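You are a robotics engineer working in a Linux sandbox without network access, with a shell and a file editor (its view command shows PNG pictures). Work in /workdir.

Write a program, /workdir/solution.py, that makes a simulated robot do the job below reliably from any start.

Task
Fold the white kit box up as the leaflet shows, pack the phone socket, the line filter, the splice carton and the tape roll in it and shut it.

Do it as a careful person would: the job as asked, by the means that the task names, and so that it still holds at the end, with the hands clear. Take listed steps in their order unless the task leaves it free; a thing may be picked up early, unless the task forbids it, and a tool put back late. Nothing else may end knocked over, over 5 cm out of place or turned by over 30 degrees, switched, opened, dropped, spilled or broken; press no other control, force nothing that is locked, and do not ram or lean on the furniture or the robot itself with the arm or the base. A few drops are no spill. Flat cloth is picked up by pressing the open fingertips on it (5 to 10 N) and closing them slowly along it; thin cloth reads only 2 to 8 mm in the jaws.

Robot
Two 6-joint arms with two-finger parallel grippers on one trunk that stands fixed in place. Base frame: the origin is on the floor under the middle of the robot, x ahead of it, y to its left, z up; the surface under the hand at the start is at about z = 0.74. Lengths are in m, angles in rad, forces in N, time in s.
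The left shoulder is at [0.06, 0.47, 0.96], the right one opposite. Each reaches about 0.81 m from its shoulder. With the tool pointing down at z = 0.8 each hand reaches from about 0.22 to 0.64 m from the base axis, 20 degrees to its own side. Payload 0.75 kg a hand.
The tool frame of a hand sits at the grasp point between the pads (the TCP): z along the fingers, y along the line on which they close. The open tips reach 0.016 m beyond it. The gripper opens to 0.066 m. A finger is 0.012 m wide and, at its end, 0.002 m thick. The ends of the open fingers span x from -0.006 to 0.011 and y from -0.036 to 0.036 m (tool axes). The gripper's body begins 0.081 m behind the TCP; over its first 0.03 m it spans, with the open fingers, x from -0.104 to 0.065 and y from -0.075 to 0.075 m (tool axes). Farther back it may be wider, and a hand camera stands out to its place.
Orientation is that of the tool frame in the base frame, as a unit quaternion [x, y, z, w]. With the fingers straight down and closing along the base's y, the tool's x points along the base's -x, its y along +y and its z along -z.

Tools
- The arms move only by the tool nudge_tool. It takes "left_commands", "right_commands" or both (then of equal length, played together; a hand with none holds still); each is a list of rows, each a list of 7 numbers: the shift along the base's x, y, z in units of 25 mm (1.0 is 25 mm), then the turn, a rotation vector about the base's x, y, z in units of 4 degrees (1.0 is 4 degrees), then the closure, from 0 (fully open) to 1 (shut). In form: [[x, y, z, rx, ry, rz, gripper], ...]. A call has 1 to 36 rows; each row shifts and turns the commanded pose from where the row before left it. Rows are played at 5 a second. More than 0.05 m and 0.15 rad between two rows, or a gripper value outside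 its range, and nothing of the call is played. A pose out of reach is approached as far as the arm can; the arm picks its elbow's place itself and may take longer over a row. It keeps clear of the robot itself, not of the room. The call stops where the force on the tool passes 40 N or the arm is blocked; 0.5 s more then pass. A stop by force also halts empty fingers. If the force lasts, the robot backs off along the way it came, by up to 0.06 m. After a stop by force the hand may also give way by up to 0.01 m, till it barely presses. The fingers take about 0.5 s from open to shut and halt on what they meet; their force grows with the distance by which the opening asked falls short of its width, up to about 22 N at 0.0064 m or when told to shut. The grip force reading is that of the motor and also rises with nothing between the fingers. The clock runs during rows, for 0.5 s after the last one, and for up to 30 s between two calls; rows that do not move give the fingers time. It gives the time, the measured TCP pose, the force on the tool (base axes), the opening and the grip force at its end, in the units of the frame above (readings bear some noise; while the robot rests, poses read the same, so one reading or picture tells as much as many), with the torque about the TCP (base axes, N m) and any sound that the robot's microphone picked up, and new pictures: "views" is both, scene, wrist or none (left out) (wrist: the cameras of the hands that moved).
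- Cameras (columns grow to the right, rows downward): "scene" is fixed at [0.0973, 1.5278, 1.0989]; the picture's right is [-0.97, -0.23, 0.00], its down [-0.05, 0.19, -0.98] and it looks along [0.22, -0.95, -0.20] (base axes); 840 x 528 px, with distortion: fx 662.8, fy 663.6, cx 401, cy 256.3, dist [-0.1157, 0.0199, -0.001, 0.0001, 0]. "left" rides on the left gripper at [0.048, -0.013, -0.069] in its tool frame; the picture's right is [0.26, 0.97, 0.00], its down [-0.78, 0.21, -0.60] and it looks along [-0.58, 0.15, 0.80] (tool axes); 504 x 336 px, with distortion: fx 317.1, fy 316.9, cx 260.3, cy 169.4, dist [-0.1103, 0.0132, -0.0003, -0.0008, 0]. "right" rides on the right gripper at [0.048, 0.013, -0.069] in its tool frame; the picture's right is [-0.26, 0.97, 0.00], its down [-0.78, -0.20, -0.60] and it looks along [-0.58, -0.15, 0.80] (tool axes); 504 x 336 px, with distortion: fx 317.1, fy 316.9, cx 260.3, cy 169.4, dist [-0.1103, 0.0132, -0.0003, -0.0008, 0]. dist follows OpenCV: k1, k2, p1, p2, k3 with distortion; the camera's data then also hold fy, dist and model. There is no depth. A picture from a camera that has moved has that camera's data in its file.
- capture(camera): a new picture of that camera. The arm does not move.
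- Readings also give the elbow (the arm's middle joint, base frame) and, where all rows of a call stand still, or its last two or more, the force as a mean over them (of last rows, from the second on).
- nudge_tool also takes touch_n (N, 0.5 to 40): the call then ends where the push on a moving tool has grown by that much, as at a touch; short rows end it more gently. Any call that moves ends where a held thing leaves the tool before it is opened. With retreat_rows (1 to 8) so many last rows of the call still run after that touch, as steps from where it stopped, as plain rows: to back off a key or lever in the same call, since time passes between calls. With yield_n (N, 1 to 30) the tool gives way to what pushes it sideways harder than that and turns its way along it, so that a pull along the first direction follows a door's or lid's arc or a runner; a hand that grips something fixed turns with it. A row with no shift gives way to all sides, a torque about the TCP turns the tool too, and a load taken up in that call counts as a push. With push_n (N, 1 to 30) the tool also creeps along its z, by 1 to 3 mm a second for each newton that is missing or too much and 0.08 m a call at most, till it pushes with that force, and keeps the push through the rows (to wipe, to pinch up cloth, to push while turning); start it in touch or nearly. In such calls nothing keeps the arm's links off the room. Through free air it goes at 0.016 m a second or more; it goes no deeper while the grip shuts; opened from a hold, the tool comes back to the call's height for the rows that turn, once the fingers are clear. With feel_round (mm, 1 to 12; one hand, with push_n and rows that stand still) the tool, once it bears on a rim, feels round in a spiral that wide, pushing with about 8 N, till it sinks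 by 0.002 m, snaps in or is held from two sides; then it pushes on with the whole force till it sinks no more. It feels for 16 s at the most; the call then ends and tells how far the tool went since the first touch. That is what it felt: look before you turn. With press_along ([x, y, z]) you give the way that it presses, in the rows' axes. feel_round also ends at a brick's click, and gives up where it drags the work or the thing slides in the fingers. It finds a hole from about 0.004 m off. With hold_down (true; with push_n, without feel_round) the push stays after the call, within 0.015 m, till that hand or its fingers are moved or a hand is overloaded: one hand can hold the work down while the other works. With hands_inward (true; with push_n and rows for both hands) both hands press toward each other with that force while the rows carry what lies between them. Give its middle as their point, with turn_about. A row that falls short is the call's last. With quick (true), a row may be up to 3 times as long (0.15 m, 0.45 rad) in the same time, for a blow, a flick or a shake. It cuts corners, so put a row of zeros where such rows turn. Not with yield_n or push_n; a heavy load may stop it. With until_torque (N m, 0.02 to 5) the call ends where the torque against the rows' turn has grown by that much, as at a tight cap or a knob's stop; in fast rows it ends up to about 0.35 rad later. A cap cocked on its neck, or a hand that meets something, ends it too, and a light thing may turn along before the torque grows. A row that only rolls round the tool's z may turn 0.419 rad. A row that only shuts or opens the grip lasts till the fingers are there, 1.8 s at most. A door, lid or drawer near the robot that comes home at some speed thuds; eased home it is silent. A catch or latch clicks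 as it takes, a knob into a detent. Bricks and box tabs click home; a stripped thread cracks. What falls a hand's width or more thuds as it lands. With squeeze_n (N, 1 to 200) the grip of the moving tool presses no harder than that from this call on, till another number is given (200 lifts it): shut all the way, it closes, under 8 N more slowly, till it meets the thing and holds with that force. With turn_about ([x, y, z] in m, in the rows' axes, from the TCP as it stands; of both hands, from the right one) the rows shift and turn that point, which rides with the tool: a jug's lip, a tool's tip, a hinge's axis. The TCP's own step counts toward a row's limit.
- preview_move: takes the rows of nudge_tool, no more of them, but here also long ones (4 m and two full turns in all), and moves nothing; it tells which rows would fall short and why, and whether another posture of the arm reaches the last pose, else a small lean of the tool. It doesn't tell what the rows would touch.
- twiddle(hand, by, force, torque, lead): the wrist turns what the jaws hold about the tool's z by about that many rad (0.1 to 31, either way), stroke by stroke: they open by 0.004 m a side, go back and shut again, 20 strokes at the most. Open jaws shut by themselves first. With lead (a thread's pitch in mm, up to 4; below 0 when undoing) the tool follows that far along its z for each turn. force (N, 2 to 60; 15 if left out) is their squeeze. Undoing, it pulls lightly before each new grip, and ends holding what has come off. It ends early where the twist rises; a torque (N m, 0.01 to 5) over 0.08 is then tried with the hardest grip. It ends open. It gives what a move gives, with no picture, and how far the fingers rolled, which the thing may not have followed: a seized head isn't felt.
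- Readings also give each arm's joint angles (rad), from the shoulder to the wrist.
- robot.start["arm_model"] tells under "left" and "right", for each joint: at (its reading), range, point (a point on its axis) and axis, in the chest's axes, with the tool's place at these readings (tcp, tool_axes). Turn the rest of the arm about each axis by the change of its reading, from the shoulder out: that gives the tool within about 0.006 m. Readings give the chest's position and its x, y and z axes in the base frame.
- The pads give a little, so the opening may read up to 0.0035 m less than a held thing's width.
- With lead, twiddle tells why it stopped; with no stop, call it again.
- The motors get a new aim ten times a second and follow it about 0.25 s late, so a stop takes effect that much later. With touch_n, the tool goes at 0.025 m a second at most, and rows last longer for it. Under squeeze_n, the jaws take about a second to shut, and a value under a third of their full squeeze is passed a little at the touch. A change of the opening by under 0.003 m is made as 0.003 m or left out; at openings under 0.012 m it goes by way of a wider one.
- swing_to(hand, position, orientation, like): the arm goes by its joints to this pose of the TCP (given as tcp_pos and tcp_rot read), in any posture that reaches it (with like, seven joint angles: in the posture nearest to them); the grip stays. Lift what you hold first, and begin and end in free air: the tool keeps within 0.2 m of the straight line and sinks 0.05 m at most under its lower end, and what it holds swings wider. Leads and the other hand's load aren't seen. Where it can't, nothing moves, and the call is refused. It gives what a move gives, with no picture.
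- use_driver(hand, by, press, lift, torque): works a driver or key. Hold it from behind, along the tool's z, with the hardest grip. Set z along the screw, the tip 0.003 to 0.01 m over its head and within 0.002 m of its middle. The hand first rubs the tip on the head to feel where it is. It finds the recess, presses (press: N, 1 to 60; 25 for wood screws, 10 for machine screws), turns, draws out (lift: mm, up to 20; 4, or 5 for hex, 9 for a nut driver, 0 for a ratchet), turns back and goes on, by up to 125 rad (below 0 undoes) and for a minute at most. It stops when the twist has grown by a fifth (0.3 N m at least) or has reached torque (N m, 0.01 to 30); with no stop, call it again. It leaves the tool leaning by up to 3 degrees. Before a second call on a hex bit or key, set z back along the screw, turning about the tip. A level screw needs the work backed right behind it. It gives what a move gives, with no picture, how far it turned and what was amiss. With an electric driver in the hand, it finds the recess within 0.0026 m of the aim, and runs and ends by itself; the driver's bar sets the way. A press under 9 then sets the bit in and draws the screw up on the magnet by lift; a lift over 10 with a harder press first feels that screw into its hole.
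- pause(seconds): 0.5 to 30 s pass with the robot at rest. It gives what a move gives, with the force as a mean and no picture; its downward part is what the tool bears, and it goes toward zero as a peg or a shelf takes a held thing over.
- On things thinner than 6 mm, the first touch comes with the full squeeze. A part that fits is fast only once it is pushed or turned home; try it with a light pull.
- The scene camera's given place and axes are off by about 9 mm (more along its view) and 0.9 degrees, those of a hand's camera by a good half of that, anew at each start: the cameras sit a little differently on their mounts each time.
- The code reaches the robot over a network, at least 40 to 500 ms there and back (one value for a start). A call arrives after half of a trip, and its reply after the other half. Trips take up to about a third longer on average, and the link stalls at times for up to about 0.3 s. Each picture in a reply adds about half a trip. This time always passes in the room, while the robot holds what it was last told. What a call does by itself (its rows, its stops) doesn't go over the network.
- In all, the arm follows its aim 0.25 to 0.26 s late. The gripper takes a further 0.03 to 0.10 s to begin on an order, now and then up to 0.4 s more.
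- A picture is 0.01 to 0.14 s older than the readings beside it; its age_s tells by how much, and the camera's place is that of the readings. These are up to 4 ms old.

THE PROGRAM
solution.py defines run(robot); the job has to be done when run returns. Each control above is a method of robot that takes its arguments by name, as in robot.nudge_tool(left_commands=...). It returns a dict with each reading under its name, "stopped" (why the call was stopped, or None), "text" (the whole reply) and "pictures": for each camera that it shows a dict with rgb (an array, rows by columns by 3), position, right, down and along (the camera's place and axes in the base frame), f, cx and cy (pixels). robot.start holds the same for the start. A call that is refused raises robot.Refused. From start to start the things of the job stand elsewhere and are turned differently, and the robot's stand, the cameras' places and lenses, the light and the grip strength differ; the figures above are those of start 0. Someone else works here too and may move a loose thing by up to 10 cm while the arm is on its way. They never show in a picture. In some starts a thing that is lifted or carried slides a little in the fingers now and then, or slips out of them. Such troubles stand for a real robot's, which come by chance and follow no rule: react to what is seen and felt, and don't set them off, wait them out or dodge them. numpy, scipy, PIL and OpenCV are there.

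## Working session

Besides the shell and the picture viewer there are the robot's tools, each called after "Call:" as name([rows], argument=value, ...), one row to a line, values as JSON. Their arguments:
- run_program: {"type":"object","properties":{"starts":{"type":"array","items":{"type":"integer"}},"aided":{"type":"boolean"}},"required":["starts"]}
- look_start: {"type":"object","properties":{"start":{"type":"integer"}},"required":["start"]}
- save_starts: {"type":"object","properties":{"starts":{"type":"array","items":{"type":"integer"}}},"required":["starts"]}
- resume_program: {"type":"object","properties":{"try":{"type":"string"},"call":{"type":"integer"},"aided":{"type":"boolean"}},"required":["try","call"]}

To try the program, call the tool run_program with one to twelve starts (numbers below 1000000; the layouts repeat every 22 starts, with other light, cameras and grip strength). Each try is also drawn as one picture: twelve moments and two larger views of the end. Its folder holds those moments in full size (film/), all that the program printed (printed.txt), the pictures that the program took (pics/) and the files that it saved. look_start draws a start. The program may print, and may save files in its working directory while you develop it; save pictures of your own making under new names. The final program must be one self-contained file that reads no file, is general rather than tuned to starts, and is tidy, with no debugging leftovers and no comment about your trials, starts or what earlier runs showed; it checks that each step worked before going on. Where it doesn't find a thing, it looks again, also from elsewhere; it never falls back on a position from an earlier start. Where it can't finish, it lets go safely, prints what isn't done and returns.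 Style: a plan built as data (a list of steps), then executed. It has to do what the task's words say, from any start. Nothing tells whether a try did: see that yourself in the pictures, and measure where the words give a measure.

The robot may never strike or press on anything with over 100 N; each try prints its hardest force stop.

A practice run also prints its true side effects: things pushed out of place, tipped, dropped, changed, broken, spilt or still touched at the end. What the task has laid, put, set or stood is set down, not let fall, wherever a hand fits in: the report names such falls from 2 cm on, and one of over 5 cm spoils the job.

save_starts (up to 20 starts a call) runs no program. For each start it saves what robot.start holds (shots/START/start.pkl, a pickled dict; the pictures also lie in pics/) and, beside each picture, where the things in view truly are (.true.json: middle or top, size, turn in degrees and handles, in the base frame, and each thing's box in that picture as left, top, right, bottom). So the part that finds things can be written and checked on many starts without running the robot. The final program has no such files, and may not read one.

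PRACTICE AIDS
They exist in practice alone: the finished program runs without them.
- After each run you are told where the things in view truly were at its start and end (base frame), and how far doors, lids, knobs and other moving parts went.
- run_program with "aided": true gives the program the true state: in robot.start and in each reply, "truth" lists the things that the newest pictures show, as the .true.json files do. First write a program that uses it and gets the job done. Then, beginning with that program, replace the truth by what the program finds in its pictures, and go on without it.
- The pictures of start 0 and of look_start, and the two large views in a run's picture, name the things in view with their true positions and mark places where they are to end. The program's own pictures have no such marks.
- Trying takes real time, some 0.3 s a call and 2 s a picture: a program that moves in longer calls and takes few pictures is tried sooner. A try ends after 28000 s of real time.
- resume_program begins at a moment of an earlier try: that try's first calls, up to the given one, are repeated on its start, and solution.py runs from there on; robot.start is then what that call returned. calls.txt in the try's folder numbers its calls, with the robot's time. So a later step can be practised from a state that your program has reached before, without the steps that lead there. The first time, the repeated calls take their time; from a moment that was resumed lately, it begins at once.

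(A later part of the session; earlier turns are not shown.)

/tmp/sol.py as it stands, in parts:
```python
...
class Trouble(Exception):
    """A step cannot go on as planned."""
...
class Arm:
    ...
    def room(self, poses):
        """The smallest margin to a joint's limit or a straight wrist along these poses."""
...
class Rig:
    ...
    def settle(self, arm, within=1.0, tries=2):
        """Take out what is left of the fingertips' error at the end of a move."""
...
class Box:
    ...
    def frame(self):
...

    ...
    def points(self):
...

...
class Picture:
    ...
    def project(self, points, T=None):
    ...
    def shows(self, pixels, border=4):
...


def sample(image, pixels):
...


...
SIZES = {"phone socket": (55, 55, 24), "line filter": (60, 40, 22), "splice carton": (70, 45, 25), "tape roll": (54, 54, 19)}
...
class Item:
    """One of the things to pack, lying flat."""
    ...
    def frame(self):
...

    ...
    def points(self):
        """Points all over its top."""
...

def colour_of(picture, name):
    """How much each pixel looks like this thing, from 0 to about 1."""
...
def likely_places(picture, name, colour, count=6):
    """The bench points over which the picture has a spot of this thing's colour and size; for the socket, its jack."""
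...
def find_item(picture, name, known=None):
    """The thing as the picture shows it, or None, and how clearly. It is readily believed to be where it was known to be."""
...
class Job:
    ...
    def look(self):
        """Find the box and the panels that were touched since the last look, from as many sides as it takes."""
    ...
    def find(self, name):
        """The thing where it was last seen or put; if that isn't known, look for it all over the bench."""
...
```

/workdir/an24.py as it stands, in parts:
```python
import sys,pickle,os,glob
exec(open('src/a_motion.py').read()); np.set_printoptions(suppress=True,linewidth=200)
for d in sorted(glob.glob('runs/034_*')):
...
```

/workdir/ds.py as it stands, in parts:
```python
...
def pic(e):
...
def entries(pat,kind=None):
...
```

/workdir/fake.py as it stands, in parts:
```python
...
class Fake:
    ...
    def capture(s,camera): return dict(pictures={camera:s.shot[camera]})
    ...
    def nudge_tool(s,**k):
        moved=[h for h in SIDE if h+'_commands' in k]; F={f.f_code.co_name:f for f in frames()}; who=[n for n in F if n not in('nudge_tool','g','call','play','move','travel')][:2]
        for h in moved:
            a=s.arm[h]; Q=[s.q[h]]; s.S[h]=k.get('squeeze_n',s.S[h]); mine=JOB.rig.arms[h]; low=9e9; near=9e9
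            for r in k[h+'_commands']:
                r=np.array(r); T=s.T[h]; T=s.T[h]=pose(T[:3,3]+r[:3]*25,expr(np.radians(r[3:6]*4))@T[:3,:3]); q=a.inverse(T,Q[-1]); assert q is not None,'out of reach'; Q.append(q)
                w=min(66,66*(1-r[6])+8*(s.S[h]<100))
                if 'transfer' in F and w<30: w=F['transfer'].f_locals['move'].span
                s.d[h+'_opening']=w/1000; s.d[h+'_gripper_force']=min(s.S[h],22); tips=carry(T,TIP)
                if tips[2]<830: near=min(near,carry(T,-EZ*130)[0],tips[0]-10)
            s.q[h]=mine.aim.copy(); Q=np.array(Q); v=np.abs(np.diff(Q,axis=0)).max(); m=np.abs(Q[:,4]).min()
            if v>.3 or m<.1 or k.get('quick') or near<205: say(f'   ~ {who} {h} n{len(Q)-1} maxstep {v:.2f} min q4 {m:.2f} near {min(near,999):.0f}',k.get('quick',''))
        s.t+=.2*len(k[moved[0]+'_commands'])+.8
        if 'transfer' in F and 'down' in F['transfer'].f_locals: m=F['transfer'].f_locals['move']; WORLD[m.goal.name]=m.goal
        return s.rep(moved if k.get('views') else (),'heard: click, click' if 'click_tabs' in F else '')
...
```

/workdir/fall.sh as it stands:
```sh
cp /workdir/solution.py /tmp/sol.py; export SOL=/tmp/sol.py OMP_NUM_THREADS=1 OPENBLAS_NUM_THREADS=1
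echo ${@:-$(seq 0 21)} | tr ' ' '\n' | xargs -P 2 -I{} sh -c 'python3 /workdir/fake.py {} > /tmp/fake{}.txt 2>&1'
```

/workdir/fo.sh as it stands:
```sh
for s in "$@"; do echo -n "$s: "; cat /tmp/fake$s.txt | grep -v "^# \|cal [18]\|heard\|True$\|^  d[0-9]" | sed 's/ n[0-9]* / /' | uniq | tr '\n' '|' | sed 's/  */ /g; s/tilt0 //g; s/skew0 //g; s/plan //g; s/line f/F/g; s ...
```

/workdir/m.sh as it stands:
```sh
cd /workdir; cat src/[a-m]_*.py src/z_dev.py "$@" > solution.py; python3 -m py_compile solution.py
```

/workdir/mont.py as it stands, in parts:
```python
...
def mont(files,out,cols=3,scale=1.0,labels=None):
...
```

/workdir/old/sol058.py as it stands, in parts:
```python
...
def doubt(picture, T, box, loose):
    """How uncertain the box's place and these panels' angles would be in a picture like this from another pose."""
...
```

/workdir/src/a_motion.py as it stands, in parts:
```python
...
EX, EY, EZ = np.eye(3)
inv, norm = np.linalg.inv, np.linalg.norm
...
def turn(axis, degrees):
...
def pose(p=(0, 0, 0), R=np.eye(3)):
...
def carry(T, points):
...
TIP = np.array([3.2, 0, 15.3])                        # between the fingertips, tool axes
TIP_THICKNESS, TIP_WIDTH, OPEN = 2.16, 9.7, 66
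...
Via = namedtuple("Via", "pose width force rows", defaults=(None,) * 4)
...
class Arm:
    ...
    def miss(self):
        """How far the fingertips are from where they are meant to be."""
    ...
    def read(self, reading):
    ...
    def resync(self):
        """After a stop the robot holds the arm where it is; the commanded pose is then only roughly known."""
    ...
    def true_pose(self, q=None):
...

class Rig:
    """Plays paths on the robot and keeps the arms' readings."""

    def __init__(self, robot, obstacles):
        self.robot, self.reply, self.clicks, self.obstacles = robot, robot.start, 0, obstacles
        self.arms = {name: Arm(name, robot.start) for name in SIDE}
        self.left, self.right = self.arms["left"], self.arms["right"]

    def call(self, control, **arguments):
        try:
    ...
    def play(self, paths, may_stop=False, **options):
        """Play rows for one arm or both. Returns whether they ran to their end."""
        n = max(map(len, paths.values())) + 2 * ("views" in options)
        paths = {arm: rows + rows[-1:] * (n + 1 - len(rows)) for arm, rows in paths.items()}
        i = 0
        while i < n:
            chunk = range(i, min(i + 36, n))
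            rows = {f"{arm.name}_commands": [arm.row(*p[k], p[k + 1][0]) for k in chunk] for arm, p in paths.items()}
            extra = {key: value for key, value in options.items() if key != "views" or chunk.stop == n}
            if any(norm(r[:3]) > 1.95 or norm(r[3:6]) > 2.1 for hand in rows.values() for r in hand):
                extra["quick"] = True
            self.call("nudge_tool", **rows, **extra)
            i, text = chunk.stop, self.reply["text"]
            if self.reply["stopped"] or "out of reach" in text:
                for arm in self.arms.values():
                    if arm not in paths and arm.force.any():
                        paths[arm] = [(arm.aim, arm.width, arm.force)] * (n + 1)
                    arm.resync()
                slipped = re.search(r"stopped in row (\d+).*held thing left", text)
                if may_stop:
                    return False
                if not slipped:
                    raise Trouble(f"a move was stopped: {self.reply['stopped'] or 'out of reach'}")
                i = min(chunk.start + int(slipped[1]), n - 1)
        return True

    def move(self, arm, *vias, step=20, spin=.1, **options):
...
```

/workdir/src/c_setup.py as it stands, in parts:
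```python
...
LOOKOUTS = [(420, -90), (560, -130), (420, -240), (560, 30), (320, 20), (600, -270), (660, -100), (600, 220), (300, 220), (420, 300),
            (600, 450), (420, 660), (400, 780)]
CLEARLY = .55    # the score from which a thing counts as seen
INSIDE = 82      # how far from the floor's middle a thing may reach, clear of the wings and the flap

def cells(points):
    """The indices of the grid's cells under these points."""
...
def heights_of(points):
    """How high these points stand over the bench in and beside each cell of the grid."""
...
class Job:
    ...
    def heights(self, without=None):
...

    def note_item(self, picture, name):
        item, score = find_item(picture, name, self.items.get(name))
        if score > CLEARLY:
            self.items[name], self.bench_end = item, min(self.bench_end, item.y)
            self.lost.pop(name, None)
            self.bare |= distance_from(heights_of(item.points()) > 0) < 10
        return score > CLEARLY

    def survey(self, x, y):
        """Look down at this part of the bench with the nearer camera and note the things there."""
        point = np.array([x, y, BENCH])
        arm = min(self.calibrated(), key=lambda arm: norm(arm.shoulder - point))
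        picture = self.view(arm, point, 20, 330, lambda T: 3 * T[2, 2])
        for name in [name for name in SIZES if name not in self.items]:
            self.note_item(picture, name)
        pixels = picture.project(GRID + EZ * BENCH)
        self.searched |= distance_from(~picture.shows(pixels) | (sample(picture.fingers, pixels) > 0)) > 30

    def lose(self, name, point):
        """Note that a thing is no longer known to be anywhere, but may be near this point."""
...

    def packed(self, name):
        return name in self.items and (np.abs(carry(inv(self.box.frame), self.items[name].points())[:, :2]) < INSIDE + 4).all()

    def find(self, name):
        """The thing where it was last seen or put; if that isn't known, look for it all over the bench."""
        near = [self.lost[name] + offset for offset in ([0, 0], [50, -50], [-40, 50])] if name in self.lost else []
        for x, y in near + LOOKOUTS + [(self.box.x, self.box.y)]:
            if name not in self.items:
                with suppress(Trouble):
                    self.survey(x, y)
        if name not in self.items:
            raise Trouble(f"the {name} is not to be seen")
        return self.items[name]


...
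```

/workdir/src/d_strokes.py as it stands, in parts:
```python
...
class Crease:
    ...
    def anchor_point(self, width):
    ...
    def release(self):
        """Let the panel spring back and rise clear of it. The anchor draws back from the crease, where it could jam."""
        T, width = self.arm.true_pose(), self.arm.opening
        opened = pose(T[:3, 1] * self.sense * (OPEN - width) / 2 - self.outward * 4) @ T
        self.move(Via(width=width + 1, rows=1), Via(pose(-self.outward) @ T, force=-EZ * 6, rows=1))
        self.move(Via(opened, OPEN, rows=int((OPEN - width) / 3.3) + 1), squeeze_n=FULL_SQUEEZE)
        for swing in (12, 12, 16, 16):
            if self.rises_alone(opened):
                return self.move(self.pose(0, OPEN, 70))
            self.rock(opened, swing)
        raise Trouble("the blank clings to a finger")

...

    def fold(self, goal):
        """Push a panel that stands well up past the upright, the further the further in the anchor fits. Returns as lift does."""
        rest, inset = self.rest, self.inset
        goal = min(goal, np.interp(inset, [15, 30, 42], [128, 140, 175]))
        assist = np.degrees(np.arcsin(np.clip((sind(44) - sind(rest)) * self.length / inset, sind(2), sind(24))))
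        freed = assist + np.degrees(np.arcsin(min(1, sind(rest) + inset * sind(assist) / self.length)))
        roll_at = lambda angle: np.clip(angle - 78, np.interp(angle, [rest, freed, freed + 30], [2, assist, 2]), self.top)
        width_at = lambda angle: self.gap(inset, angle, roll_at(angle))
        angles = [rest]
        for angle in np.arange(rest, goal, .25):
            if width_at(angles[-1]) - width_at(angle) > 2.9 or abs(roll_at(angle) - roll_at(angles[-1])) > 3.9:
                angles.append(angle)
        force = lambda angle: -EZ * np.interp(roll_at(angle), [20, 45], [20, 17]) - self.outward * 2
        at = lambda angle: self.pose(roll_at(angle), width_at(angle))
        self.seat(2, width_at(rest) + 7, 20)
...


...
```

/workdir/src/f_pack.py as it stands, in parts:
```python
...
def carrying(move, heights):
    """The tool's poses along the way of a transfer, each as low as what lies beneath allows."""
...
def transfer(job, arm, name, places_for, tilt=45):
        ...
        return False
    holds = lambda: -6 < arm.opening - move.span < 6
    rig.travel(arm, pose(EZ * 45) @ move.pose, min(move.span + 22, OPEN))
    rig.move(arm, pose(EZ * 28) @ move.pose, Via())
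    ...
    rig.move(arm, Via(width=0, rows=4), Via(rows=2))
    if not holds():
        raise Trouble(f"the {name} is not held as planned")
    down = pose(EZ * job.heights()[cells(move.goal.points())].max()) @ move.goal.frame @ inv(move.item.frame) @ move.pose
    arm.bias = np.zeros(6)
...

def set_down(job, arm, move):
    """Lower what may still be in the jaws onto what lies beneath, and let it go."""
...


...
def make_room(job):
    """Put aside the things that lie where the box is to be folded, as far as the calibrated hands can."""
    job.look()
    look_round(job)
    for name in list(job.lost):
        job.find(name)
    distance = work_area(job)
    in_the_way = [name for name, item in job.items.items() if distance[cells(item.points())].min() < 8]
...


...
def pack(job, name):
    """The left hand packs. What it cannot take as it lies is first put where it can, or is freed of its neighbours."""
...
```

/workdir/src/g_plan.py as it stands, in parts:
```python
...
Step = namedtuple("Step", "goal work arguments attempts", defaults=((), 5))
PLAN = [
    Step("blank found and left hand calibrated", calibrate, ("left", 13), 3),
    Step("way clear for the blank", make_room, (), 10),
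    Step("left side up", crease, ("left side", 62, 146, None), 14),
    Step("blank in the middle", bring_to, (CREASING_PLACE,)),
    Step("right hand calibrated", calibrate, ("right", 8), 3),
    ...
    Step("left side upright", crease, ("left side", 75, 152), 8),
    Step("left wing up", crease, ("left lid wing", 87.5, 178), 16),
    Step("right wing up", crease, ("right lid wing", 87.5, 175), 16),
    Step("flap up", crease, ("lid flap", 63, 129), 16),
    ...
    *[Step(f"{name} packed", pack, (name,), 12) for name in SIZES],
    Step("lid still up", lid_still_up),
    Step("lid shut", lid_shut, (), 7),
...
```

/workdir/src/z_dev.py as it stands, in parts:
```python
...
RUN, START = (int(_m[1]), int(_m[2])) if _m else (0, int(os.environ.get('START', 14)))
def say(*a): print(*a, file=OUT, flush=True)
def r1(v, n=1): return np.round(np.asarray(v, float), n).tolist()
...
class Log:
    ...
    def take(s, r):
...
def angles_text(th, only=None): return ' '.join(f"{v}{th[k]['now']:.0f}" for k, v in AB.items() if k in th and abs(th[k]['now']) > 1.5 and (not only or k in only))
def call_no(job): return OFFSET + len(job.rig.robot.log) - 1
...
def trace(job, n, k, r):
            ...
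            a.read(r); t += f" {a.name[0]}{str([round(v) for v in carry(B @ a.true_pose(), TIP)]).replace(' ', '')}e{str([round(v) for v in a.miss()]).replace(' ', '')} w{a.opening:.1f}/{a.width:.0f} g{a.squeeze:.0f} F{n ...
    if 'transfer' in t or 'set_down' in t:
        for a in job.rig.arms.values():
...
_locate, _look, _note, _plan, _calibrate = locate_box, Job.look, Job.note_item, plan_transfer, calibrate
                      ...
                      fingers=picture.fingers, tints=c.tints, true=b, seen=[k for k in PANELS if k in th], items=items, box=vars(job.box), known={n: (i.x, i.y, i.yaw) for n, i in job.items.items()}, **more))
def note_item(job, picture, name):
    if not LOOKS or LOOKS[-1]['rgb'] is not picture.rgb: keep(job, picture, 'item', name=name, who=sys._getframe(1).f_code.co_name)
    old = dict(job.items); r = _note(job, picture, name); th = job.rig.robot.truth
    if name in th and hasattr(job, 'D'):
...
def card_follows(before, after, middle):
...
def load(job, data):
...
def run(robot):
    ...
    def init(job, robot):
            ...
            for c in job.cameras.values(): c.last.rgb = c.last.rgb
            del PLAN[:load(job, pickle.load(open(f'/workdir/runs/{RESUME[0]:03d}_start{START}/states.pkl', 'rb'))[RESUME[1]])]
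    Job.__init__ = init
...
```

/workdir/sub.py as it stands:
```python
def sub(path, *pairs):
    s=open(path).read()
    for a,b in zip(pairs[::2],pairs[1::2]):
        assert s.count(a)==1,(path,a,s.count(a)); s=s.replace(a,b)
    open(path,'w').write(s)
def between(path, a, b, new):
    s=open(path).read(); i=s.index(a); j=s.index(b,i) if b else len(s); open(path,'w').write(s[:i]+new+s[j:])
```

```bash
cd /workdir && cp -r src old/src_066 && python3 - <<'E'
from sub import *
sub('src/z_dev.py','''del PLAN[:load(job, pickle.load(open(f'/workdir/runs/{RESUME[0]:03d}_start{START}/states.pkl', 'rb'))[RESUME[1]])]''',
'''S = pickle.load(open(f'/workdir/runs/{RESUME[0]:03d}_start{START}/states.pkl', 'rb')); del PLAN[:load(job, S[max(c for c in S if c <= RESUME[1])]) * (len(PLAN) > 1)]''')
sub('src/a_motion.py','''            if self.reply["stopped"] or "out of reach" in text:
''','''            if self.reply["stopped"] or fell_short(text):
''','''class Rig:
''','''def fell_short(text):
    """Whether a reply tells of a pose that was missed by more than a slight lean of the tool."""
    misses = re.findall(r"short by ([\\d.]+) m and ([\\d.]+) rad", text)
    return "out of reach" in text and not (misses and (np.array(misses, float) < [.002, .06]).all())


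class Rig:
''')
sub('src/g_plan.py','("left lid wing", 87.5, 178)','("left lid wing", 90.5, 178)','("right lid wing", 87.5, 175)','("right lid wing", 90.5, 175)')
sub('src/c_setup.py','CLEARLY = .55    # the score from which a thing counts as seen\nINSIDE = 82      # how',
 'CLEARLY, FAINTLY = .55, .38    # the scores from which a thing counts as seen, and as seen for want of better\nINSIDE = 82                    # how',
 '''    def note_item(self, picture, name):
        item, score = find_item(picture, name, self.items.get(name))
        if score > CLEARLY:''','''    def note_item(self, picture, name, least=CLEARLY):
        item, score = find_item(picture, name, self.items.get(name))
        if score > least:''','return score > CLEARLY','return score > least',
 '''(sample(picture.fingers, pixels) > 0)) > 30
''','''(sample(picture.fingers, pixels) > 0)) > 30
        return picture
''','''        for x, y in near + LOOKOUTS + [(self.box.x, self.box.y)]:
            if name not in self.items:
                with suppress(Trouble):
                    self.survey(x, y)
        if name not in self.items:
''','''        pictures = []
        for x, y in near + LOOKOUTS + [(self.box.x, self.box.y)]:
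            if name not in self.items:
                with suppress(Trouble):
                    pictures.append(self.survey(x, y))
        if pictures and name not in self.items:
            self.note_item(max(pictures, key=lambda picture: find_item(picture, name)[1]), name, FAINTLY)
        if name not in self.items:
''')
sub('src/z_dev.py','def note_item(job, picture, name):','def note_item(job, picture, name, *least):','r = _note(job, picture, name);','r = _note(job, picture, name, *least);')
E
cat > src/x13.py <<'E'
RESUME = (66, {230: 129, 235: 122}[START])
def experiment(job):
    rig, arm = job.rig, job.left; L = rig.robot
    for a in rig.arms.values(): a.resync(); a.width = a.opening
    arm.width = OPEN
    todo = open('/workdir/tricks.txt').read().split('\n'); open('/workdir/tricks.txt', 'w').write('\n'.join(todo[1:]))
    T = arm.true_pose(); out = job.box.frame[:3, 0]; along = job.box.frame[:3, 1]
    sense = np.sign(T[:3, 1] @ out)
    anchor = carry(T, TIP - [0, sense * (OPEN / 2 + 2), 0]); say('pitch', r1(np.degrees(np.arcsin(T[:3, 2] @ along))), 'sense', sense, 'anchor', r1(carry(inv(job.box.frame), anchor)))
    about = lambda axis, a, U=T: pose(anchor - turn(axis, a) @ anchor, turn(axis, a)) @ U
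    def state(name):
        job.rig.robot.take(L.r.capture(camera='left')); th = L.truth; say(name, call_no(job), 'tilt', th.get('box', {}).get('tilt'), r1(np.array(th['box']['centre']) * 1000), angles_text(th), 'miss', r1(arm.miss()), 'F', r1(arm.felt)); return th['box']['centre'][2]
    def test(name, U=T):
        rig.move(arm, Via(pose(EZ * 4) @ U, force=EZ * 0, rows=2), pose(EZ * 22) @ U, Via(), may_stop=True)
        if state(name) < .7435: say('FREE'); raise KeyboardInterrupt
        rig.move(arm, pose(EZ * 2) @ U, Via(), Via(U, force=-EZ * 6, rows=2))
    for trick in todo[0].split():
        kind, v = trick.split(':'); v = float(v)
        if kind == 'pitch': rig.move(arm, *[Via(about(out, a), force=-EZ * 10, rows=4) for a in (v, -v, v, -v, 0)], may_stop=True); test(trick)
        if kind == 'unroll': rig.move(arm, Via(about(along, v), force=-EZ * 8, rows=10), Via(), may_stop=True); test(trick, about(along, v)); rig.move(arm, Via(T, rows=10))
        if kind == 'yaw': rig.move(arm, *[Via(about(EZ, a), force=-EZ * 18, rows=5) for a in (v, -v, 0)], may_stop=True); test(trick)
        if kind == 'axial': rig.move(arm, Via(T @ pose(-EZ * v), rows=1), Via(), may_stop=True); test(trick)
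        if kind == 'press': rig.move(arm, Via(force=-EZ * v, rows=3), Via(rows=3), may_stop=True); test(trick)
    raise KeyboardInterrupt
PLAN[:] = [Step('experiment', experiment, (), 1)]
E
printf 'unroll:42 pitch:20\nyaw:20 press:24 axial:40 unroll:20\npitch:20 pitch:20\n' > tricks.txt; sh m.sh src/x13.py
```

```text
(no output)
```

Call:
resume_program(try="066_start230", call=129, aided=true)

```text
start 230: the program ran to its end; ended at 450 s after 3 calls; force stops 0; side effects: none; picture: runs/067_start230/film.png
truly, at the start (base frame, m): white kit box middle [0.467, 0.276, 0.741], turned -24.0 degrees; phone socket middle [0.385, -0.071, 0.752], turned 0.0 degrees; white kit box inside top [0.467, 0.278, 0.742], turned -24.0 degrees; line filter middle [0.298, 0.017, 0.751], turned 160.0 degrees; splice carton middle [0.576, -0.058, 0.752], turned -45.0 degrees; tape roll middle [0.487, -0.157, 0.749], turned 110.0 degrees; white kit box left front ear middle [0.311, 0.212, 0.741], turned to 0.0 degrees (shut 90.0, open 0.0); white kit box front wall middle [0.418, 0.166, 0.741], turned to 0.0 degrees (shut 90.0, open 0.0); white kit box wall top middle [0.407, 0.14, 0.741], turned to -0.0 degrees (shut 90.0, open 0.0); white kit box inner wall middle [0.396, 0.114, 0.741], turned to -0.0 degrees (shut 90.0, open 0.0); white kit box left side middle [0.36, 0.324, 0.741], turned to -0.0 degrees (shut 90.0, open 0.0); white kit box right front ear middle [0.525, 0.118, 0.741], turned to 0.0 degrees (shut 90.0, open 0.0); white kit box right side middle [0.574, 0.229, 0.741], turned to -0.0 degrees (shut 90.0, open 0.0); white kit box left back ear middle [0.408, 0.433, 0.741], turned to -0.0 degrees (shut 90.0, open 0.0); white kit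 box back wall middle [0.515, 0.387, 0.741], turned to -0.1 degrees (shut 90.0, open 0.0); white kit box right back ear middle [0.622, 0.339, 0.741], turned to -0.0 degrees (shut 90.0, open 0.0)
truly, at the end (base frame, m): white kit box middle [0.391, 0.167, 0.741], turned 0.0 degrees; phone socket middle [0.365, 0.639, 0.752], turned 0.0 degrees; white kit box inside top [0.391, 0.168, 0.742], turned 0.0 degrees; line filter middle [0.466, 0.669, 0.751], turned 151.0 degrees; splice carton middle [0.576, -0.058, 0.752], turned -45.0 degrees; tape roll middle [0.487, -0.157, 0.749], turned 110.0 degrees; white kit box right side middle [0.507, 0.168, 0.75], turned to 21.3 degrees (shut 90.0, open 0.0); white kit box right back ear middle [0.505, 0.288, 0.751], turned to 1.0 degrees (shut 90.0, open 0.0); white kit box right front ear middle [0.507, 0.047, 0.75], turned to 0.2 degrees (shut 90.0, open 0.0); white kit box back wall middle [0.39, 0.288, 0.741], turned to -0.0 degrees (shut 90.0, open 0.0); white kit box front wall middle [0.392, 0.046, 0.741], turned to 0.2 degrees (shut 90.0, open 0.0); white kit box wall top middle [0.393, 0.018, 0.741], turned to -0.0 degrees (shut 90.0, open 0.0); white kit box left side middle [0.291, 0.166, 0.766], turned to 70.0 degrees (shut 90.0, open 0.0); white kit box inner wall middle [0.393, -0.01, 0.741], turned to -0.0 degrees (shut 90.0, open 0.0); white kit box right lid wing middle [0.498, 0.41, 0.741], turned to 0.3 degrees (shut 90.0, open 0.0); white kit box left back ear middle [0.29, 0.286, 0.765], turned to 0.0 degrees (shut 90.0, open 0.0)
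truly, parts that move: white kit box left front ear turns from 90 (shut) to 0 (open) degrees: 0 at the start, 0 to 0 on the way, -0 at the end; white kit box front wall turns from 90 (shut) to 0 (open) degrees: 0 at the start, 0 to 0.4 on the way, 0.2 at the end; white kit box wall top turns from 90 (shut) to 0 (open) degrees: -0 at the start, -0 to -0 on the way, -0 at the end; white kit box inner wall turns from 90 (shut) to 0 (open) degrees: -0 at the start, -0 to -0 on the way, -0 at the end; white kit box left side turns from 90 (shut) to 0 (open) degrees: -0 at the start, -0 to 134 on the way, 70 at the end; white kit box right front ear turns from 90 (shut) to 0 (open) degrees: 0 at the start, 0 to 0.3 on the way, 0.2 at the end; white kit box right side turns from 90 (shut) to 0 (open) degrees: -0 at the start, -0 to 50.3 on the way, 21.3 at the end; white kit box left back ear turns from 90 (shut) to 0 (open) degrees: -0 at the start, -0 to 0.1 on the way, 0 at the end
```

```bash
cd /workdir; cat runs/067*/out.txt | cut -c1-200
```

```text
# 0 experiment c129 t444
pitch -0.5 sense 1.0 anchor [81.5, 12.3, -1.5]
unroll:42 131 tilt 0 [391.0, 167.0, 741.0] LS70 RS21 miss [-1.6, 1.6, -2.6] F [2.6, -1.9, -4.9]
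FREE
real 10 sim 449.4 | LS70 RS21
```

```bash
cd /workdir && python3 - <<'E'
from sub import *
between('src/d_strokes.py','        for swing in (12, 12, 16, 16):','    def fold(self','''        self.rise_clear(opened)

    def rise_clear(self, T):
        """Rise from this pose. If the blank clings to the anchor, set it down again and stand the finger upright or rock it loose."""
        anchor = carry(T, self.anchor_point(OPEN))
        anchored = lambda R: pose(anchor - R @ self.anchor_point(OPEN), R)
        upright = [anchored(self.pose(0, OPEN)[:3, :3])]
        rocking = [anchored(turn(self.outward, angle) @ T[:3, :3]) for angle in (0, 16, -16, 16, -16, 0)]
        for loosening in (upright, rocking) * 3:
            self.move(Via(pose(EZ * 4) @ T, force=EZ * 0, rows=2), pose(EZ * 15 + self.outward * 8) @ T, views="wrist")
            low = self.camera.take()
            self.move(pose(EZ * 40 + self.outward * 8) @ T, views="wrist")
            if not card_follows(low, self.camera.take(), self.hinge):
                return self.move(self.pose(0, OPEN, 70))
            self.move(pose(EZ * 2) @ T, Via(), Via(T, force=-EZ * 9, rows=2), step=10)
            self.move(*[U for U in loosening if self.arm.room([U]) > .04], Via(), spin=.075, may_stop=True)
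            T = loosening[-1]
        raise Trouble("the blank clings to a finger")

''')
between('src/f_pack.py','''    down = pose(EZ * job.heights()[cells(move.goal''','def set_down','''    deliver(job, arm, move)
    return True


def holds(arm, move):
    return abs(arm.opening - move.span) < 6


def deliver(job, arm, move):
    """Carry the held thing to its goal and set it down. If it meets something there, take it back to where it lay."""
    rig, name, way = job.rig, move.item.name, carrying(move, job.heights())
    down = pose(EZ * job.heights()[cells(move.goal.points())].max()) @ move.goal.frame @ inv(move.item.frame) @ move.pose
    arm.bias = np.zeros(6)
    for item, path, end in ((move.goal, way, down), (move.item, way[::-1], move.pose)):
        if not rig.move(arm, *path, Via(), step=18, may_stop=True) or not holds(arm, move):
            job.lose(name, carry(arm.true_pose(), TIP))
            set_down(job, arm, move)
            raise Trouble(f"the {name} has slipped")
        job.lose(name, item.frame[:3, 3])
        rig.settle(arm, 2)
        landed = rig.move(arm, end, Via(), step=10, may_stop=True) and holds(arm, move)
        if not landed or arm.miss()[2] < 7.5:
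            break
        job.doubt(item)
    if landed:
        job.items[name] = item
    rig.move(arm, Via(width=min(move.span + 8, OPEN), rows=3), Via(rows=1), path[-1], step=14)


''')
sub('src/f_pack.py','''    holds = lambda: -6 < arm.opening - move.span < 6
''','','''    if not holds():
        raise Trouble(f"the {name} is not held''','''    if not holds(arm, move):
        raise Trouble(f"the {name} is not held''')
sub('src/c_setup.py','''    def packed(self, name):''','''    def doubt(self, place):
        """Note that something stands at this place, which may be any of the things near it."""
        self.bare &= heights_of(place.points()) == 0
        for name, item in list(self.items.items()):
            if np.hypot(item.x - place.x, item.y - place.y) < 170:
                self.lose(name, item.frame[:3, 3])

    def packed(self, name):''')
E
sed -n '/^def transfer/,/^def work_area/p' src/f_pack.py
```

```text
def transfer(job, arm, name, places_for, tilt=45):
    """Look at a thing from just over it, pick it up and set it down elsewhere. Returns False if the hand has no way to."""
    rig, item = job.rig, job.items[name]
    move = plan_transfer(job, arm, item, places_for(job, arm, item), tilt)
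    if not move:
        return False
    picture = overlook(job, arm, move.pose)
    for other in neighbours(job, item):
        job.note_item(picture, other)
    if not job.note_item(picture, name):
        job.lose(name, item.frame[:3, 3])
        raise Trouble(f"the {name} is not where it was")
    item = job.items[name]
    move = plan_transfer(job, arm, item, places_for(job, arm, item), tilt)
    if not move:
        return False
    rig.travel(arm, pose(EZ * 45) @ move.pose, min(move.span + 22, OPEN))
    rig.move(arm, pose(EZ * 28) @ move.pose, Via())
    rig.settle(arm, 1.5)
    job.lose(name, item.frame[:3, 3])
    rig.move(arm, move.pose, Via(), step=10)
    if arm.miss()[2] > 7:
        raise Trouble(f"a finger has landed on the {name}")
    rig.move(arm, Via(width=0, rows=4), Via(rows=2))
    if not holds(arm, move):
        raise Trouble(f"the {name} is not held as planned")
    deliver(job, arm, move)
    return True


def holds(arm, move):
    return abs(arm.opening - move.span) < 6


def deliver(job, arm, move):
    """Carry the held thing to its goal and set it down. If it meets something there, take it back to where it lay."""
    rig, name, way = job.rig, move.item.name, carrying(move, job.heights())
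    down = pose(EZ * job.heights()[cells(move.goal.points())].max()) @ move.goal.frame @ inv(move.item.frame) @ move.pose
    arm.bias = np.zeros(6)
    for item, path, end in ((move.goal, way, down), (move.item, way[::-1], move.pose)):
        if not rig.move(arm, *path, Via(), step=18, may_stop=True) or not holds(arm, move):
            job.lose(name, carry(arm.true_pose(), TIP))
            set_down(job, arm, move)
            raise Trouble(f"the {name} has slipped")
        job.lose(name, item.frame[:3, 3])
        rig.settle(arm, 2)
        landed = rig.move(arm, end, Via(), step=10, may_stop=True) and holds(arm, move)
        if not landed or arm.miss()[2] < 7.5:
            break
        job.doubt(item)
    if landed:
        job.items[name] = item
    rig.move(arm, Via(width=min(move.span + 8, OPEN), rows=3), Via(rows=1), path[-1], step=14)


def set_down(job, arm, move):
    """Lower what may still be in the jaws onto what lies beneath, and let it go."""
    T = arm.true_pose()
    if arm.opening > 10:
        foot = carry(T @ inv(move.pose), move.item.points() - EZ * move.item.height)
        job.rig.move(arm, Via(pose(-EZ * max(0, headroom(job.heights(), foot) - 2)) @ T, 0), step=10, may_stop=True)
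        job.rig.move(arm, Via(width=min(arm.opening + 10, OPEN), rows=3))


def work_area(job):
```

```bash
cd /workdir && cat > t22.py <<'E'
exec(open('/workdir/ds.py').read())
import re
ims=[]
for run in sorted(glob.glob('/workdir/runs/06[46]_start*')):
    t=open(run+'/out.txt').read(); m=re.search(r'# 25 .* c(\d+)',t)
    if not m: continue
    for e in entries(run.split('/')[-1]):
        if int(m[1])<=e['call']<=int(m[1])+1 and e['kind']=='look':
            p=pic(e); o=[]
            for n in SIZES:
                if n not in e['known']: continue
                k=Item(n,*e['known'][n]); px=p.project(k.points()); vis=(p.shows(px)&(sample(p.fingers,px)==0)).mean()
                if vis<.9: o.append('   -   '); continue
                i,s=find_item(p,n,k); d=min([np.hypot(q[0]-k.x,q[1]-k.y) for q in likely_places(p,n,colour_of(p,n))]+[99])
                o.append(f'{s:.2f}/{np.hypot(i.x-k.x,i.y-k.y):.0f}/{d:.0f}')
            print(e['run'],*o,np.round(np.degrees(np.arccos(-p.pose[2,2])))); ims.append(p.rgb[...,::-1].copy()); break
mont(ims[:6],'/workdir/v/a.png',3,1,[str(k) for k in range(6)])
E
python3 t22.py
```

```text
064s112    -    0.98/4/11    -       -    12.0
064s113 1.15/1/4 0.49/4/33 0.46/4/9 0.68/6/26 34.0
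064s116    -       -    0.71/1/15 0.74/2/16 35.0
064s118    -       -       -       -    24.0
064s123    -    0.84/1/13 0.81/4/8 0.72/2/23 23.0
064s127    -       -       -       -    22.0
064s131 1.17/3/5 0.44/3/25 0.52/6/11 0.70/4/23 41.0
066s220 1.18/1/1    -       -    0.73/1/17 23.0
066s221    -    0.77/3/17    -    0.79/4/19 28.0
066s222 1.15/5/5 0.93/3/14 0.71/4/8 0.66/5/21 31.0
066s230 1.16/1/3 0.79/2/17 0.68/5/10 0.68/1/20 44.0
066s232    -       -       -       -    34.0
066s235 0.92/3/4    -    0.73/1/15 0.73/4/14 37.0
066s238    -    0.56/2/12    -       -    25.0
066s239    -    0.72/3/9    -       -    16.0
066s240    -       -    0.87/2/10 0.84/2/16 24.0
066s241 1.17/2/2 1.03/1/14 0.78/4/9 0.72/1/18 29.0
```

View /workdir/v/a.png

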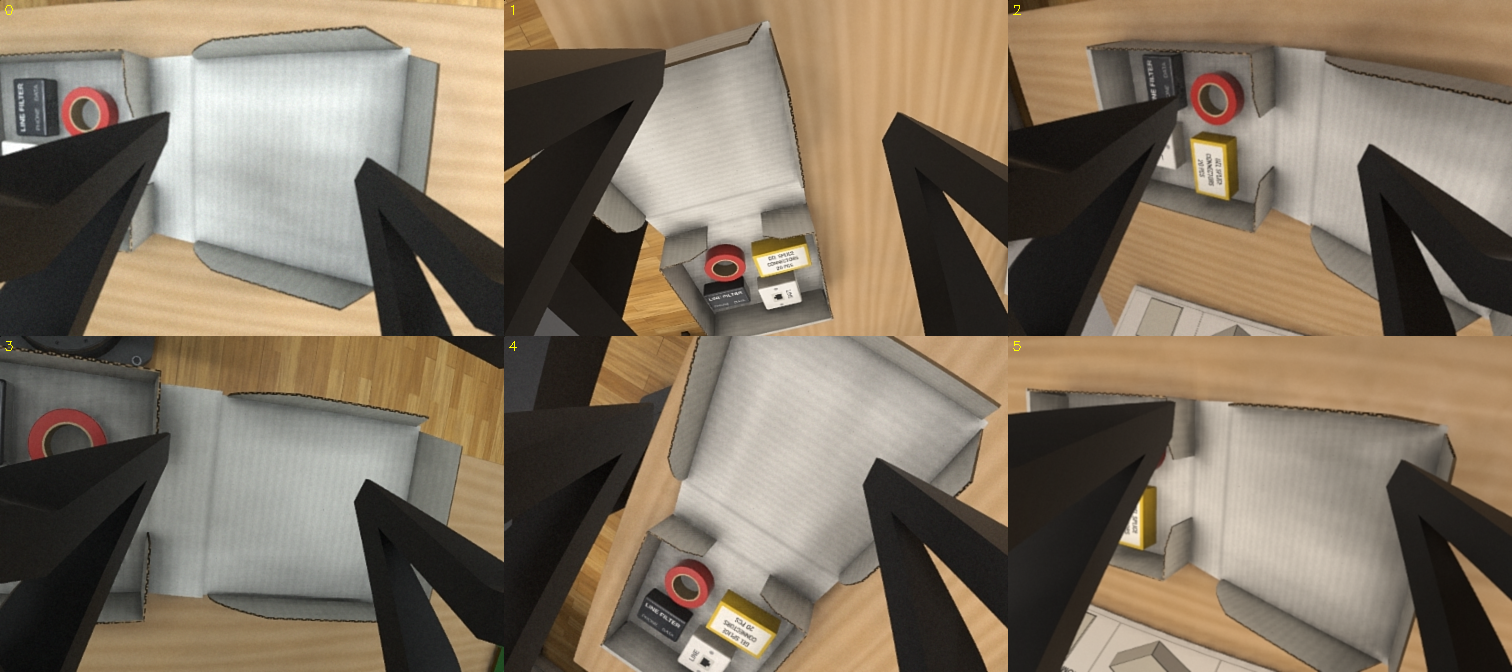

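```bash
cd /workdir && python3 - <<'E'
from sub import *
sub('src/f_pack.py','''    job.look()
    item = job.find(name)
    if job.packed(name):''','''    job.look()
    for other in list(job.lost):
        job.find(other)
    item = job.find(name)
    if job.packed(name):''')
open('src/f_pack.py','a').write('''

def all_packed(job):
    """Look into the box. What is not seen there is looked for and packed."""
    unseen = list(SIZES)
    for dx, dy in ((0, 0), (30, -30), (-30, 30)):
        if unseen:
            picture = job.survey(job.box.x + dx, job.box.y + dy)
            unseen = [name for name in unseen if not (job.note_item(picture, name, FAINTLY) and job.packed(name))]
    for name in unseen:
        job.lose(name, job.items[name].frame[:3, 3] if name in job.items else job.box.frame[:3, 3])
        pack(job, name)
    return not unseen
''')
sub('src/g_plan.py','''    Step("lid still up"''','''    Step("all four seen in the box", all_packed, (), 8),
    Step("lid still up"''')
E
sed -n '/c3[0-9] \|c4[0-9] /p' runs/066_start230/out.txt | head -12| cut -c1-100;  grep -h "^c\(39\|4[0-3]\|49[4-8]\) " runs/066_start230/trace.txt | cut -c1-130; grep -B4 -A6 "TROUBLE c498" runs/066_start230/out.txt | cut -c1-100
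```

```text
  see c38 line f 296,15 e2,-0
  TROUBLE c43 the line filter is not held as planned
  look c48 1.00 d0.6 -0.1,0.1,0.0
  see c49 line f 319,-50 e1,1
c39 t163 transfer:1894 <genexpr>:1960 l[-51,-306,53]e[0,1,4] w61.9/62 g0 F8 | -0.1,-0.1,-0.0 
c40 t164 transfer:1895 <genexpr>:1960 l[-52,-305,32]e[0,2,0] w61.9/62 g0 F3 | -0.1,-0.1,-0.0 
c41 t166 settle:375 transfer:1896 l[-52,-306,31]e[0,1,0] w61.9/62 g0 F10 | -0.1,-0.1,-0.0 
c42 t167 transfer:1898 <genexpr>:1960 l[-52,-306,3]e[0,2,-1] w61.9/62 g0 F3 | -0.1,-0.1,-0.0 
c43 t170 transfer:1901 <genexpr>:1960 l[-55,-304,0]e[-2,5,-4] w0.0/0 g21 F11 | -0.1,-0.1,-0.0 
c494 t1561 picture_from:1124 overlook:1867 r[132,-180,87]e[-1,3,1] w63.7/66 g0 F15 | -0.6,1.0,-0.3 RS91 LFE90 RFE90 FW90 WT89 IW90
c495 t1564 transfer:1894 pack:1982 r[190,-190,61]e[-1,1,1] w63.7/66 g0 F20 spli[0,0,-51]t0 | -0.6,1.0,-0.3 RS91 RFE90 FW90 WT89 IW
c496 t1565 transfer:1895 pack:1982 r[191,-191,43]e[0,0,0] w63.7/66 g0 F5 spli[0,0,-33]t0 | -0.6,1.0,-0.3 RS91 RFE90 FW90 WT89 IW90
c497 t1567 transfer:1898 pack:1982 r[192,-191,16]e[1,0,1] w63.7/66 g0 F18 spli[-1,1,-6]t0 | -0.6,1.0,-0.3 RS91 LFE90 RFE90 FW90 WT
c498 t1569 transfer:1901 pack:1982 r[196,-190,22]e[5,1,7] w0.0/0 g20 F5 spli[4,30,-11]t0 | -0.6,1.0,-0.3 RS91 RFE90 FW90 WT89 IW90
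  plan l splice n21 None 
  plan r splice n23 tilt29 skew16 -> 338,-36 
  see c494 splice 576,-58 e1,1
  plan r splice n23 tilt29 skew16 -> 338,-36 
  TROUBLE c498 the splice carton is not held as planned
  look c503 0.90 d0.7 -0.7,1.0,-0.3
  see c505 splice 587,-24 e1,0
  plan l splice n21 None 
  plan r splice n23 tilt47 skew16 -> 338,-36 
  see c506 splice 588,-26 e3,1
  plan r splice n23 tilt46 skew24 -> 338,-36 
```

```bash
cd /workdir && sed -i "s/if 'transfer' in F and 'down' in F\['transfer'\].f_locals: m=F\['transfer'\].f_locals\['move'\]/if 'deliver' in F: m=F['deliver'].f_locals['move']/" fake.py && sed -i "s/if 'transfer' in t or 'set_down' in t:/if 'transfer' in t or 'set_down' in t or 'deliver' in t:/" src/z_dev.py && sh m.sh && sh fall.sh 17 7; sh fo.sh 17 7
```

```text
17: The box is folded, packed and shut.| l S None| r S -> 338,-24| l S -> 414,87| l F None| r F tilt24 -> 338,-24| l F -> 343,104| l C None| r C -> 338,-24| l C -> 430,162| l T None| r T -> 338,-24| l T -> 352,169|real 19 sim 1308.4000000000005 |||

7: The box is folded, packed and shut.| l F -> 350,636| l S tilt12 -> 470,636| l C tilt45 skew16 -> 398,708| l S -> 414,87| l F -> 343,104| l C -> 430,162| l T None| r T tilt24 skew30 -> 338,-24| l T -> 352,169|real 20 sim 1393.3999999999994 |||
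```

Call:
run_program(starts=[333,334,335,336,337,338,339,341,343,345,346,351], aided=true)

```text
start 333: the simulator could not run this start; take another

start 334: the simulator could not run this start; take another

start 335: the program ran to its end; ended at 1778 s after 593 calls; force stops 0; side effects: none; picture: runs/068_start335/film.png
truly, at the start (base frame, m): white kit box middle [0.453, 0.145, 0.741], turned 34.0 degrees; phone socket middle [0.323, -0.105, 0.752], turned -93.0 degrees; white kit box inside top [0.453, 0.146, 0.742], turned 34.0 degrees; line filter middle [0.395, -0.134, 0.751], turned -83.0 degrees; splice carton middle [0.553, -0.152, 0.752], turned 166.0 degrees; tape roll middle [0.647, -0.081, 0.749], turned -137.0 degrees; white kit box back wall middle [0.385, 0.244, 0.741], turned to -0.0 degrees (shut 90.0, open 0.0); white kit box left side middle [0.357, 0.079, 0.741], turned to 0.0 degrees (shut 90.0, open 0.0); white kit box left back ear middle [0.289, 0.178, 0.741], turned to 0.0 degrees (shut 90.0, open 0.0); white kit box right side middle [0.55, 0.211, 0.741], turned to 0.0 degrees (shut 90.0, open 0.0); white kit box right back ear middle [0.482, 0.31, 0.741], turned to 0.0 degrees (shut 90.0, open 0.0); white kit box front wall middle [0.522, 0.045, 0.741], turned to -0.0 degrees (shut 90.0, open 0.0); white kit box left front ear middle [0.426, -0.021, 0.741], turned to -0.0 degrees (shut 90.0, open 0.0); white kit box lid middle [0.319, 0.341, 0.741], turned to 0.0 degrees (shut 90.0, open 0.0); white kit box left lid wing middle [0.227, 0.283, 0.741], turned to 0.0 degrees (shut 90.0, open 0.0); white kit box wall top middle [0.538, 0.022, 0.741], turned to -0.0 degrees (shut 90.0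, open 0.0)
truly, at the end (base frame, m): white kit box inside top [0.384, 0.141, 0.742], turned 0.0 degrees; white kit box back wall middle [0.384, 0.236, 0.767], turned to 87.8 degrees (shut 90.0, open 0.0); white kit box lid middle [0.384, 0.146, 0.79], turned to 94.1 degrees (shut 90.0, open 0.0); white kit box left lid wing middle [0.297, 0.143, 0.769], turned to 91.1 degrees (shut 90.0, open 0.0); white kit box left side middle [0.294, 0.14, 0.767], turned to 91.0 degrees (shut 90.0, open 0.0); white kit box right lid wing middle [0.469, 0.142, 0.769], turned to 97.1 degrees (shut 90.0, open 0.0); white kit box right side middle [0.475, 0.14, 0.767], turned to 90.4 degrees (shut 90.0, open 0.0); white kit box wall top middle [0.384, 0.048, 0.793], turned to 90.8 degrees (shut 90.0, open 0.0); white kit box lid flap middle [0.384, 0.054, 0.765], turned to 85.8 degrees (shut 90.0, open 0.0); white kit box inner wall middle [0.384, 0.05, 0.767], turned to 88.4 degrees (shut 90.0, open 0.0); white kit box front wall middle [0.384, 0.045, 0.767], turned to 89.5 degrees (shut 90.0, open 0.0)
truly, parts that move: white kit box back wall turns from 90 (shut) to 0 (open) degrees: -0 at the start, -2.3 to 90.5 on the way, 87.8 at the end; white kit box left side turns from 90 (shut) to 0 (open) degrees: 0 at the start, 0 to 149.4 on the way, 91 at the end; white kit box left back ear turns from 90 (shut) to 0 (open) degrees: 0 at the start, -25.3 to 141.8 on the way, 89.5 at the end; white kit box right side turns from 90 (shut) to 0 (open) degrees: 0 at the start, 0 to 143.9 on the way, 90.4 at the end; white kit box right back ear turns from 90 (shut) to 0 (open) degrees: 0 at the start, -13.5 to 141.2 on the way, 89.5 at the end; white kit box front wall turns from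 90 (shut) to 0 (open) degrees: -0 at the start, -0.1 to 91.9 on the way, 89.5 at the end; white kit box left front ear turns from 90 (shut) to 0 (open) degrees: -0 at the start, -25.3 to 135.3 on the way, 89.6 at the end; white kit box lid turns from 90 (shut) to 0 (open) degrees: 0 at the start, -2 to 94.1 on the way, 94.1 at the end
The box is folded, packed and shut.

start 336: the simulator could not run this start; take another

start 337: the simulator could not run this start; take another

start 338: the simulator could not run this start; take another

start 339: the simulator could not run this start; take another

start 341: the simulator could not run this start; take another

start 343: the simulator could not run this start; take another

start 345: the program ran to its end; ended at 1744 s after 626 calls; force stops 1, the hardest at 40 N; side effects: none; picture: runs/068_start345/film.png
truly, at the start (base frame, m): white kit box middle [0.464, 0.047, 0.741], turned -17.0 degrees; phone socket middle [0.365, -0.187, 0.752], turned -84.0 degrees; white kit box inside top [0.465, 0.048, 0.742], turned -17.0 degrees; line filter middle [0.441, -0.154, 0.753], turned -117.0 degrees; splice carton middle [0.525, -0.158, 0.754], turned 58.0 degrees; tape roll middle [0.68, -0.133, 0.749], turned 25.0 degrees; white kit box inner wall middle [0.412, -0.122, 0.741], turned to 0.0 degrees (shut 90.0, open 0.0); white kit box left side middle [0.352, 0.081, 0.741], turned to -0.0 degrees (shut 90.0, open 0.0); white kit box wall top middle [0.421, -0.096, 0.741], turned to -0.0 degrees (shut 90.0, open 0.0); white kit box left front ear middle [0.317, -0.035, 0.741], turned to -0.0 degrees (shut 90.0, open 0.0); white kit box front wall middle [0.429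, -0.068, 0.741], turned to -0.0 degrees (shut 90.0, open 0.0); white kit box left back ear middle [0.388, 0.196, 0.741], turned to 0.0 degrees (shut 90.0, open 0.0); white kit box right front ear middle [0.54, -0.103, 0.741], turned to -0.0 degrees (shut 90.0, open 0.0); white kit box back wall middle [0.5, 0.162, 0.741], turned to -0.0 degrees (shut 90.0, open 0.0); white kit box left lid wing middle [0.432, 0.31, 0.741], turned to 0.0 degrees (shut 90.0, open 0.0); white kit box right side middle [0.576, 0.013, 0.741], turned to 0.0 degrees (shut 90.0, open 0.0)
truly, at the end (base frame, m): white kit box inside top [0.381, 0.132, 0.742], turned 0.0 degrees; white kit box back wall middle [0.381, 0.227, 0.767], turned to 87.8 degrees (shut 90.0, open 0.0); white kit box lid middle [0.381, 0.137, 0.79], turned to 94.1 degrees (shut 90.0, open 0.0); white kit box left lid wing middle [0.294, 0.133, 0.769], turned to 89.7 degrees (shut 90.0, open 0.0); white kit box left side middle [0.291, 0.131, 0.767], turned to 90.4 degrees (shut 90.0, open 0.0); white kit box right lid wing middle [0.466, 0.134, 0.769], turned to 97.2 degrees (shut 90.0, open 0.0); white kit box right side middle [0.472, 0.132, 0.767], turned to 90.9 degrees (shut 90.0, open 0.0); white kit box wall top middle [0.382, 0.039, 0.793], turned to 90.4 degrees (shut 90.0, open 0.0); white kit box lid flap middle [0.382, 0.045, 0.765], turned to 85.8 degrees (shut 90.0, open 0.0); white kit box inner wall middle [0.382, 0.042, 0.767], turned to 88.8 degrees (shut 90.0, open 0.0); white kit box front wall middle [0.382, 0.036, 0.767], turned to 89.5 degrees (shut 90.0, open 0.0)
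truly, parts that move: white kit box inner wall turns from 90 (shut) to 0 (open) degrees: 0 at the start, -0.2 to 107.8 on the way, 88.8 at the end; white kit box left side turns from 90 (shut) to 0 (open) degrees: -0 at the start, -0 to 142.8 on the way, 90.4 at the end; white kit box wall top turns from 90 (shut) to 0 (open) degrees: -0 at the start, -0.1 to 101.7 on the way, 90.4 at the end; white kit box left front ear turns from 90 (shut) to 0 (open) degrees: -0 at the start, -10.6 to 133.4 on the way, 89.6 at the end; white kit box front wall turns from 90 (shut) to 0 (open) degrees: -0 at the start, -0.2 to 94.5 on the way, 89.5 at the end; white kit box left back ear turns from 90 (shut) to 0 (open) degrees: 0 at the start, -10.6 to 140.7 on the way, 89.5 at the end; white kit box right front ear turns from 90 (shut) to 0 (open) degrees: -0 at the start, -12.8 to 136.5 on the way, 89.6 at the end; white kit box back wall turns from 90 (shut) to 0 (open) degrees: -0 at the start, -1.7 to 90.5 on the way, 87.8 at the end
The box is folded, packed and shut.

start 346: the program ran to its end; ended at 1866 s after 563 calls; force stops 0; side effects: none; picture: runs/068_start346/film.png
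truly, at the start (base frame, m): white kit box middle [0.352, 0.08, 0.741], turned 5.0 degrees; phone socket middle [0.306, -0.151, 0.753], turned 6.0 degrees; white kit box inside top [0.352, 0.081, 0.742], turned 5.0 degrees; line filter middle [0.616, 0.094, 0.751], turned -132.0 degrees; splice carton middle [0.478, -0.124, 0.754], turned 129.0 degrees; tape roll middle [0.663, -0.128, 0.749], turned 175.0 degrees; white kit box inner wall middle [0.368, -0.096, 0.741], turned to -0.0 degrees (shut 90.0, open 0.0); white kit box wall top middle [0.366, -0.068, 0.741], turned to -0.0 degrees (shut 90.0, open 0.0); white kit box front wall middle [0.363, -0.04, 0.741], turned to 0.0 degrees (shut 90.0, open 0.0); white kit box back wall middle [0.341, 0.2, 0.741], turned to 0.0 degrees (shut 90.0, open 0.0); white kit box left front ear middle [0.247, -0.051, 0.741], turned to -0.0 degrees (shut 90.0, open 0.0); white kit box right front ear middle [0.479, -0.03, 0.741], turned to -0.0 degrees (shut 90.0, open 0.0); white kit box left side middle [0.236, 0.07, 0.741], turned to -0.0 degrees (shut 90.0, open 0.0); white kit box left back ear middle [0.225, 0.189, 0.741], turned to 0.0 degrees (shut 90.0, open 0.0); white kit box right side middle [0.469, 0.091, 0.741], turned to 0.0 degrees (shut 90.0, open 0.0); white kit box right back ear middle [0.458, 0.21, 0.741], turned to 0.0 degrees (shut 90.0, open 0.0)
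truly, at the end (base frame, m): white kit box back wall middle [0.382, 0.221, 0.767], turned to 87.8 degrees (shut 90.0, open 0.0); white kit box lid middle [0.381, 0.131, 0.79], turned to 94.0 degrees (shut 90.0, open 0.0); white kit box left lid wing middle [0.293, 0.129, 0.769], turned to 89.8 degrees (shut 90.0, open 0.0); white kit box left side middle [0.29, 0.126, 0.767], turned to 90.8 degrees (shut 90.0, open 0.0); white kit box right side middle [0.471, 0.124, 0.767], turned to 90.8 degrees (shut 90.0, open 0.0); white kit box wall top middle [0.379, 0.033, 0.793], turned to 95.5 degrees (shut 90.0, open 0.0); white kit box lid flap middle [0.379, 0.039, 0.765], turned to 85.9 degrees (shut 90.0, open 0.0)
truly, parts that move: white kit box inner wall turns from 90 (shut) to 0 (open) degrees: -0 at the start, -0.1 to 107.3 on the way, 83.6 at the end; white kit box wall top turns from 90 (shut) to 0 (open) degrees: -0 at the start, -0.1 to 100.9 on the way, 95.5 at the end; white kit box front wall turns from 90 (shut) to 0 (open) degrees: 0 at the start, -0.1 to 93.4 on the way, 89.5 at the end; white kit box back wall turns from 90 (shut) to 0 (open) degrees: 0 at the start, -4 to 90.5 on the way, 87.8 at the end; white kit box left front ear turns from 90 (shut) to 0 (open) degrees: -0 at the start, -21.7 to 138.2 on the way, 89.6 at the end; white kit box right front ear turns from 90 (shut) to 0 (open) degrees: -0 at the start, -21.5 to 136.3 on the way, 89.6 at the end; white kit box left side turns from 90 (shut) to 0 (open) degrees: -0 at the start, -0 to 146.5 on the way, 90.8 at the end; white kit box left back ear turns from 90 (shut) to 0 (open) degrees: 0 at the start, -21.6 to 139.2 on the way, 89.5 at the end
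phone socket packed: the phone socket is not held as planned
The box is folded, packed and shut.

start 351: the simulator could not run this start; take another
```

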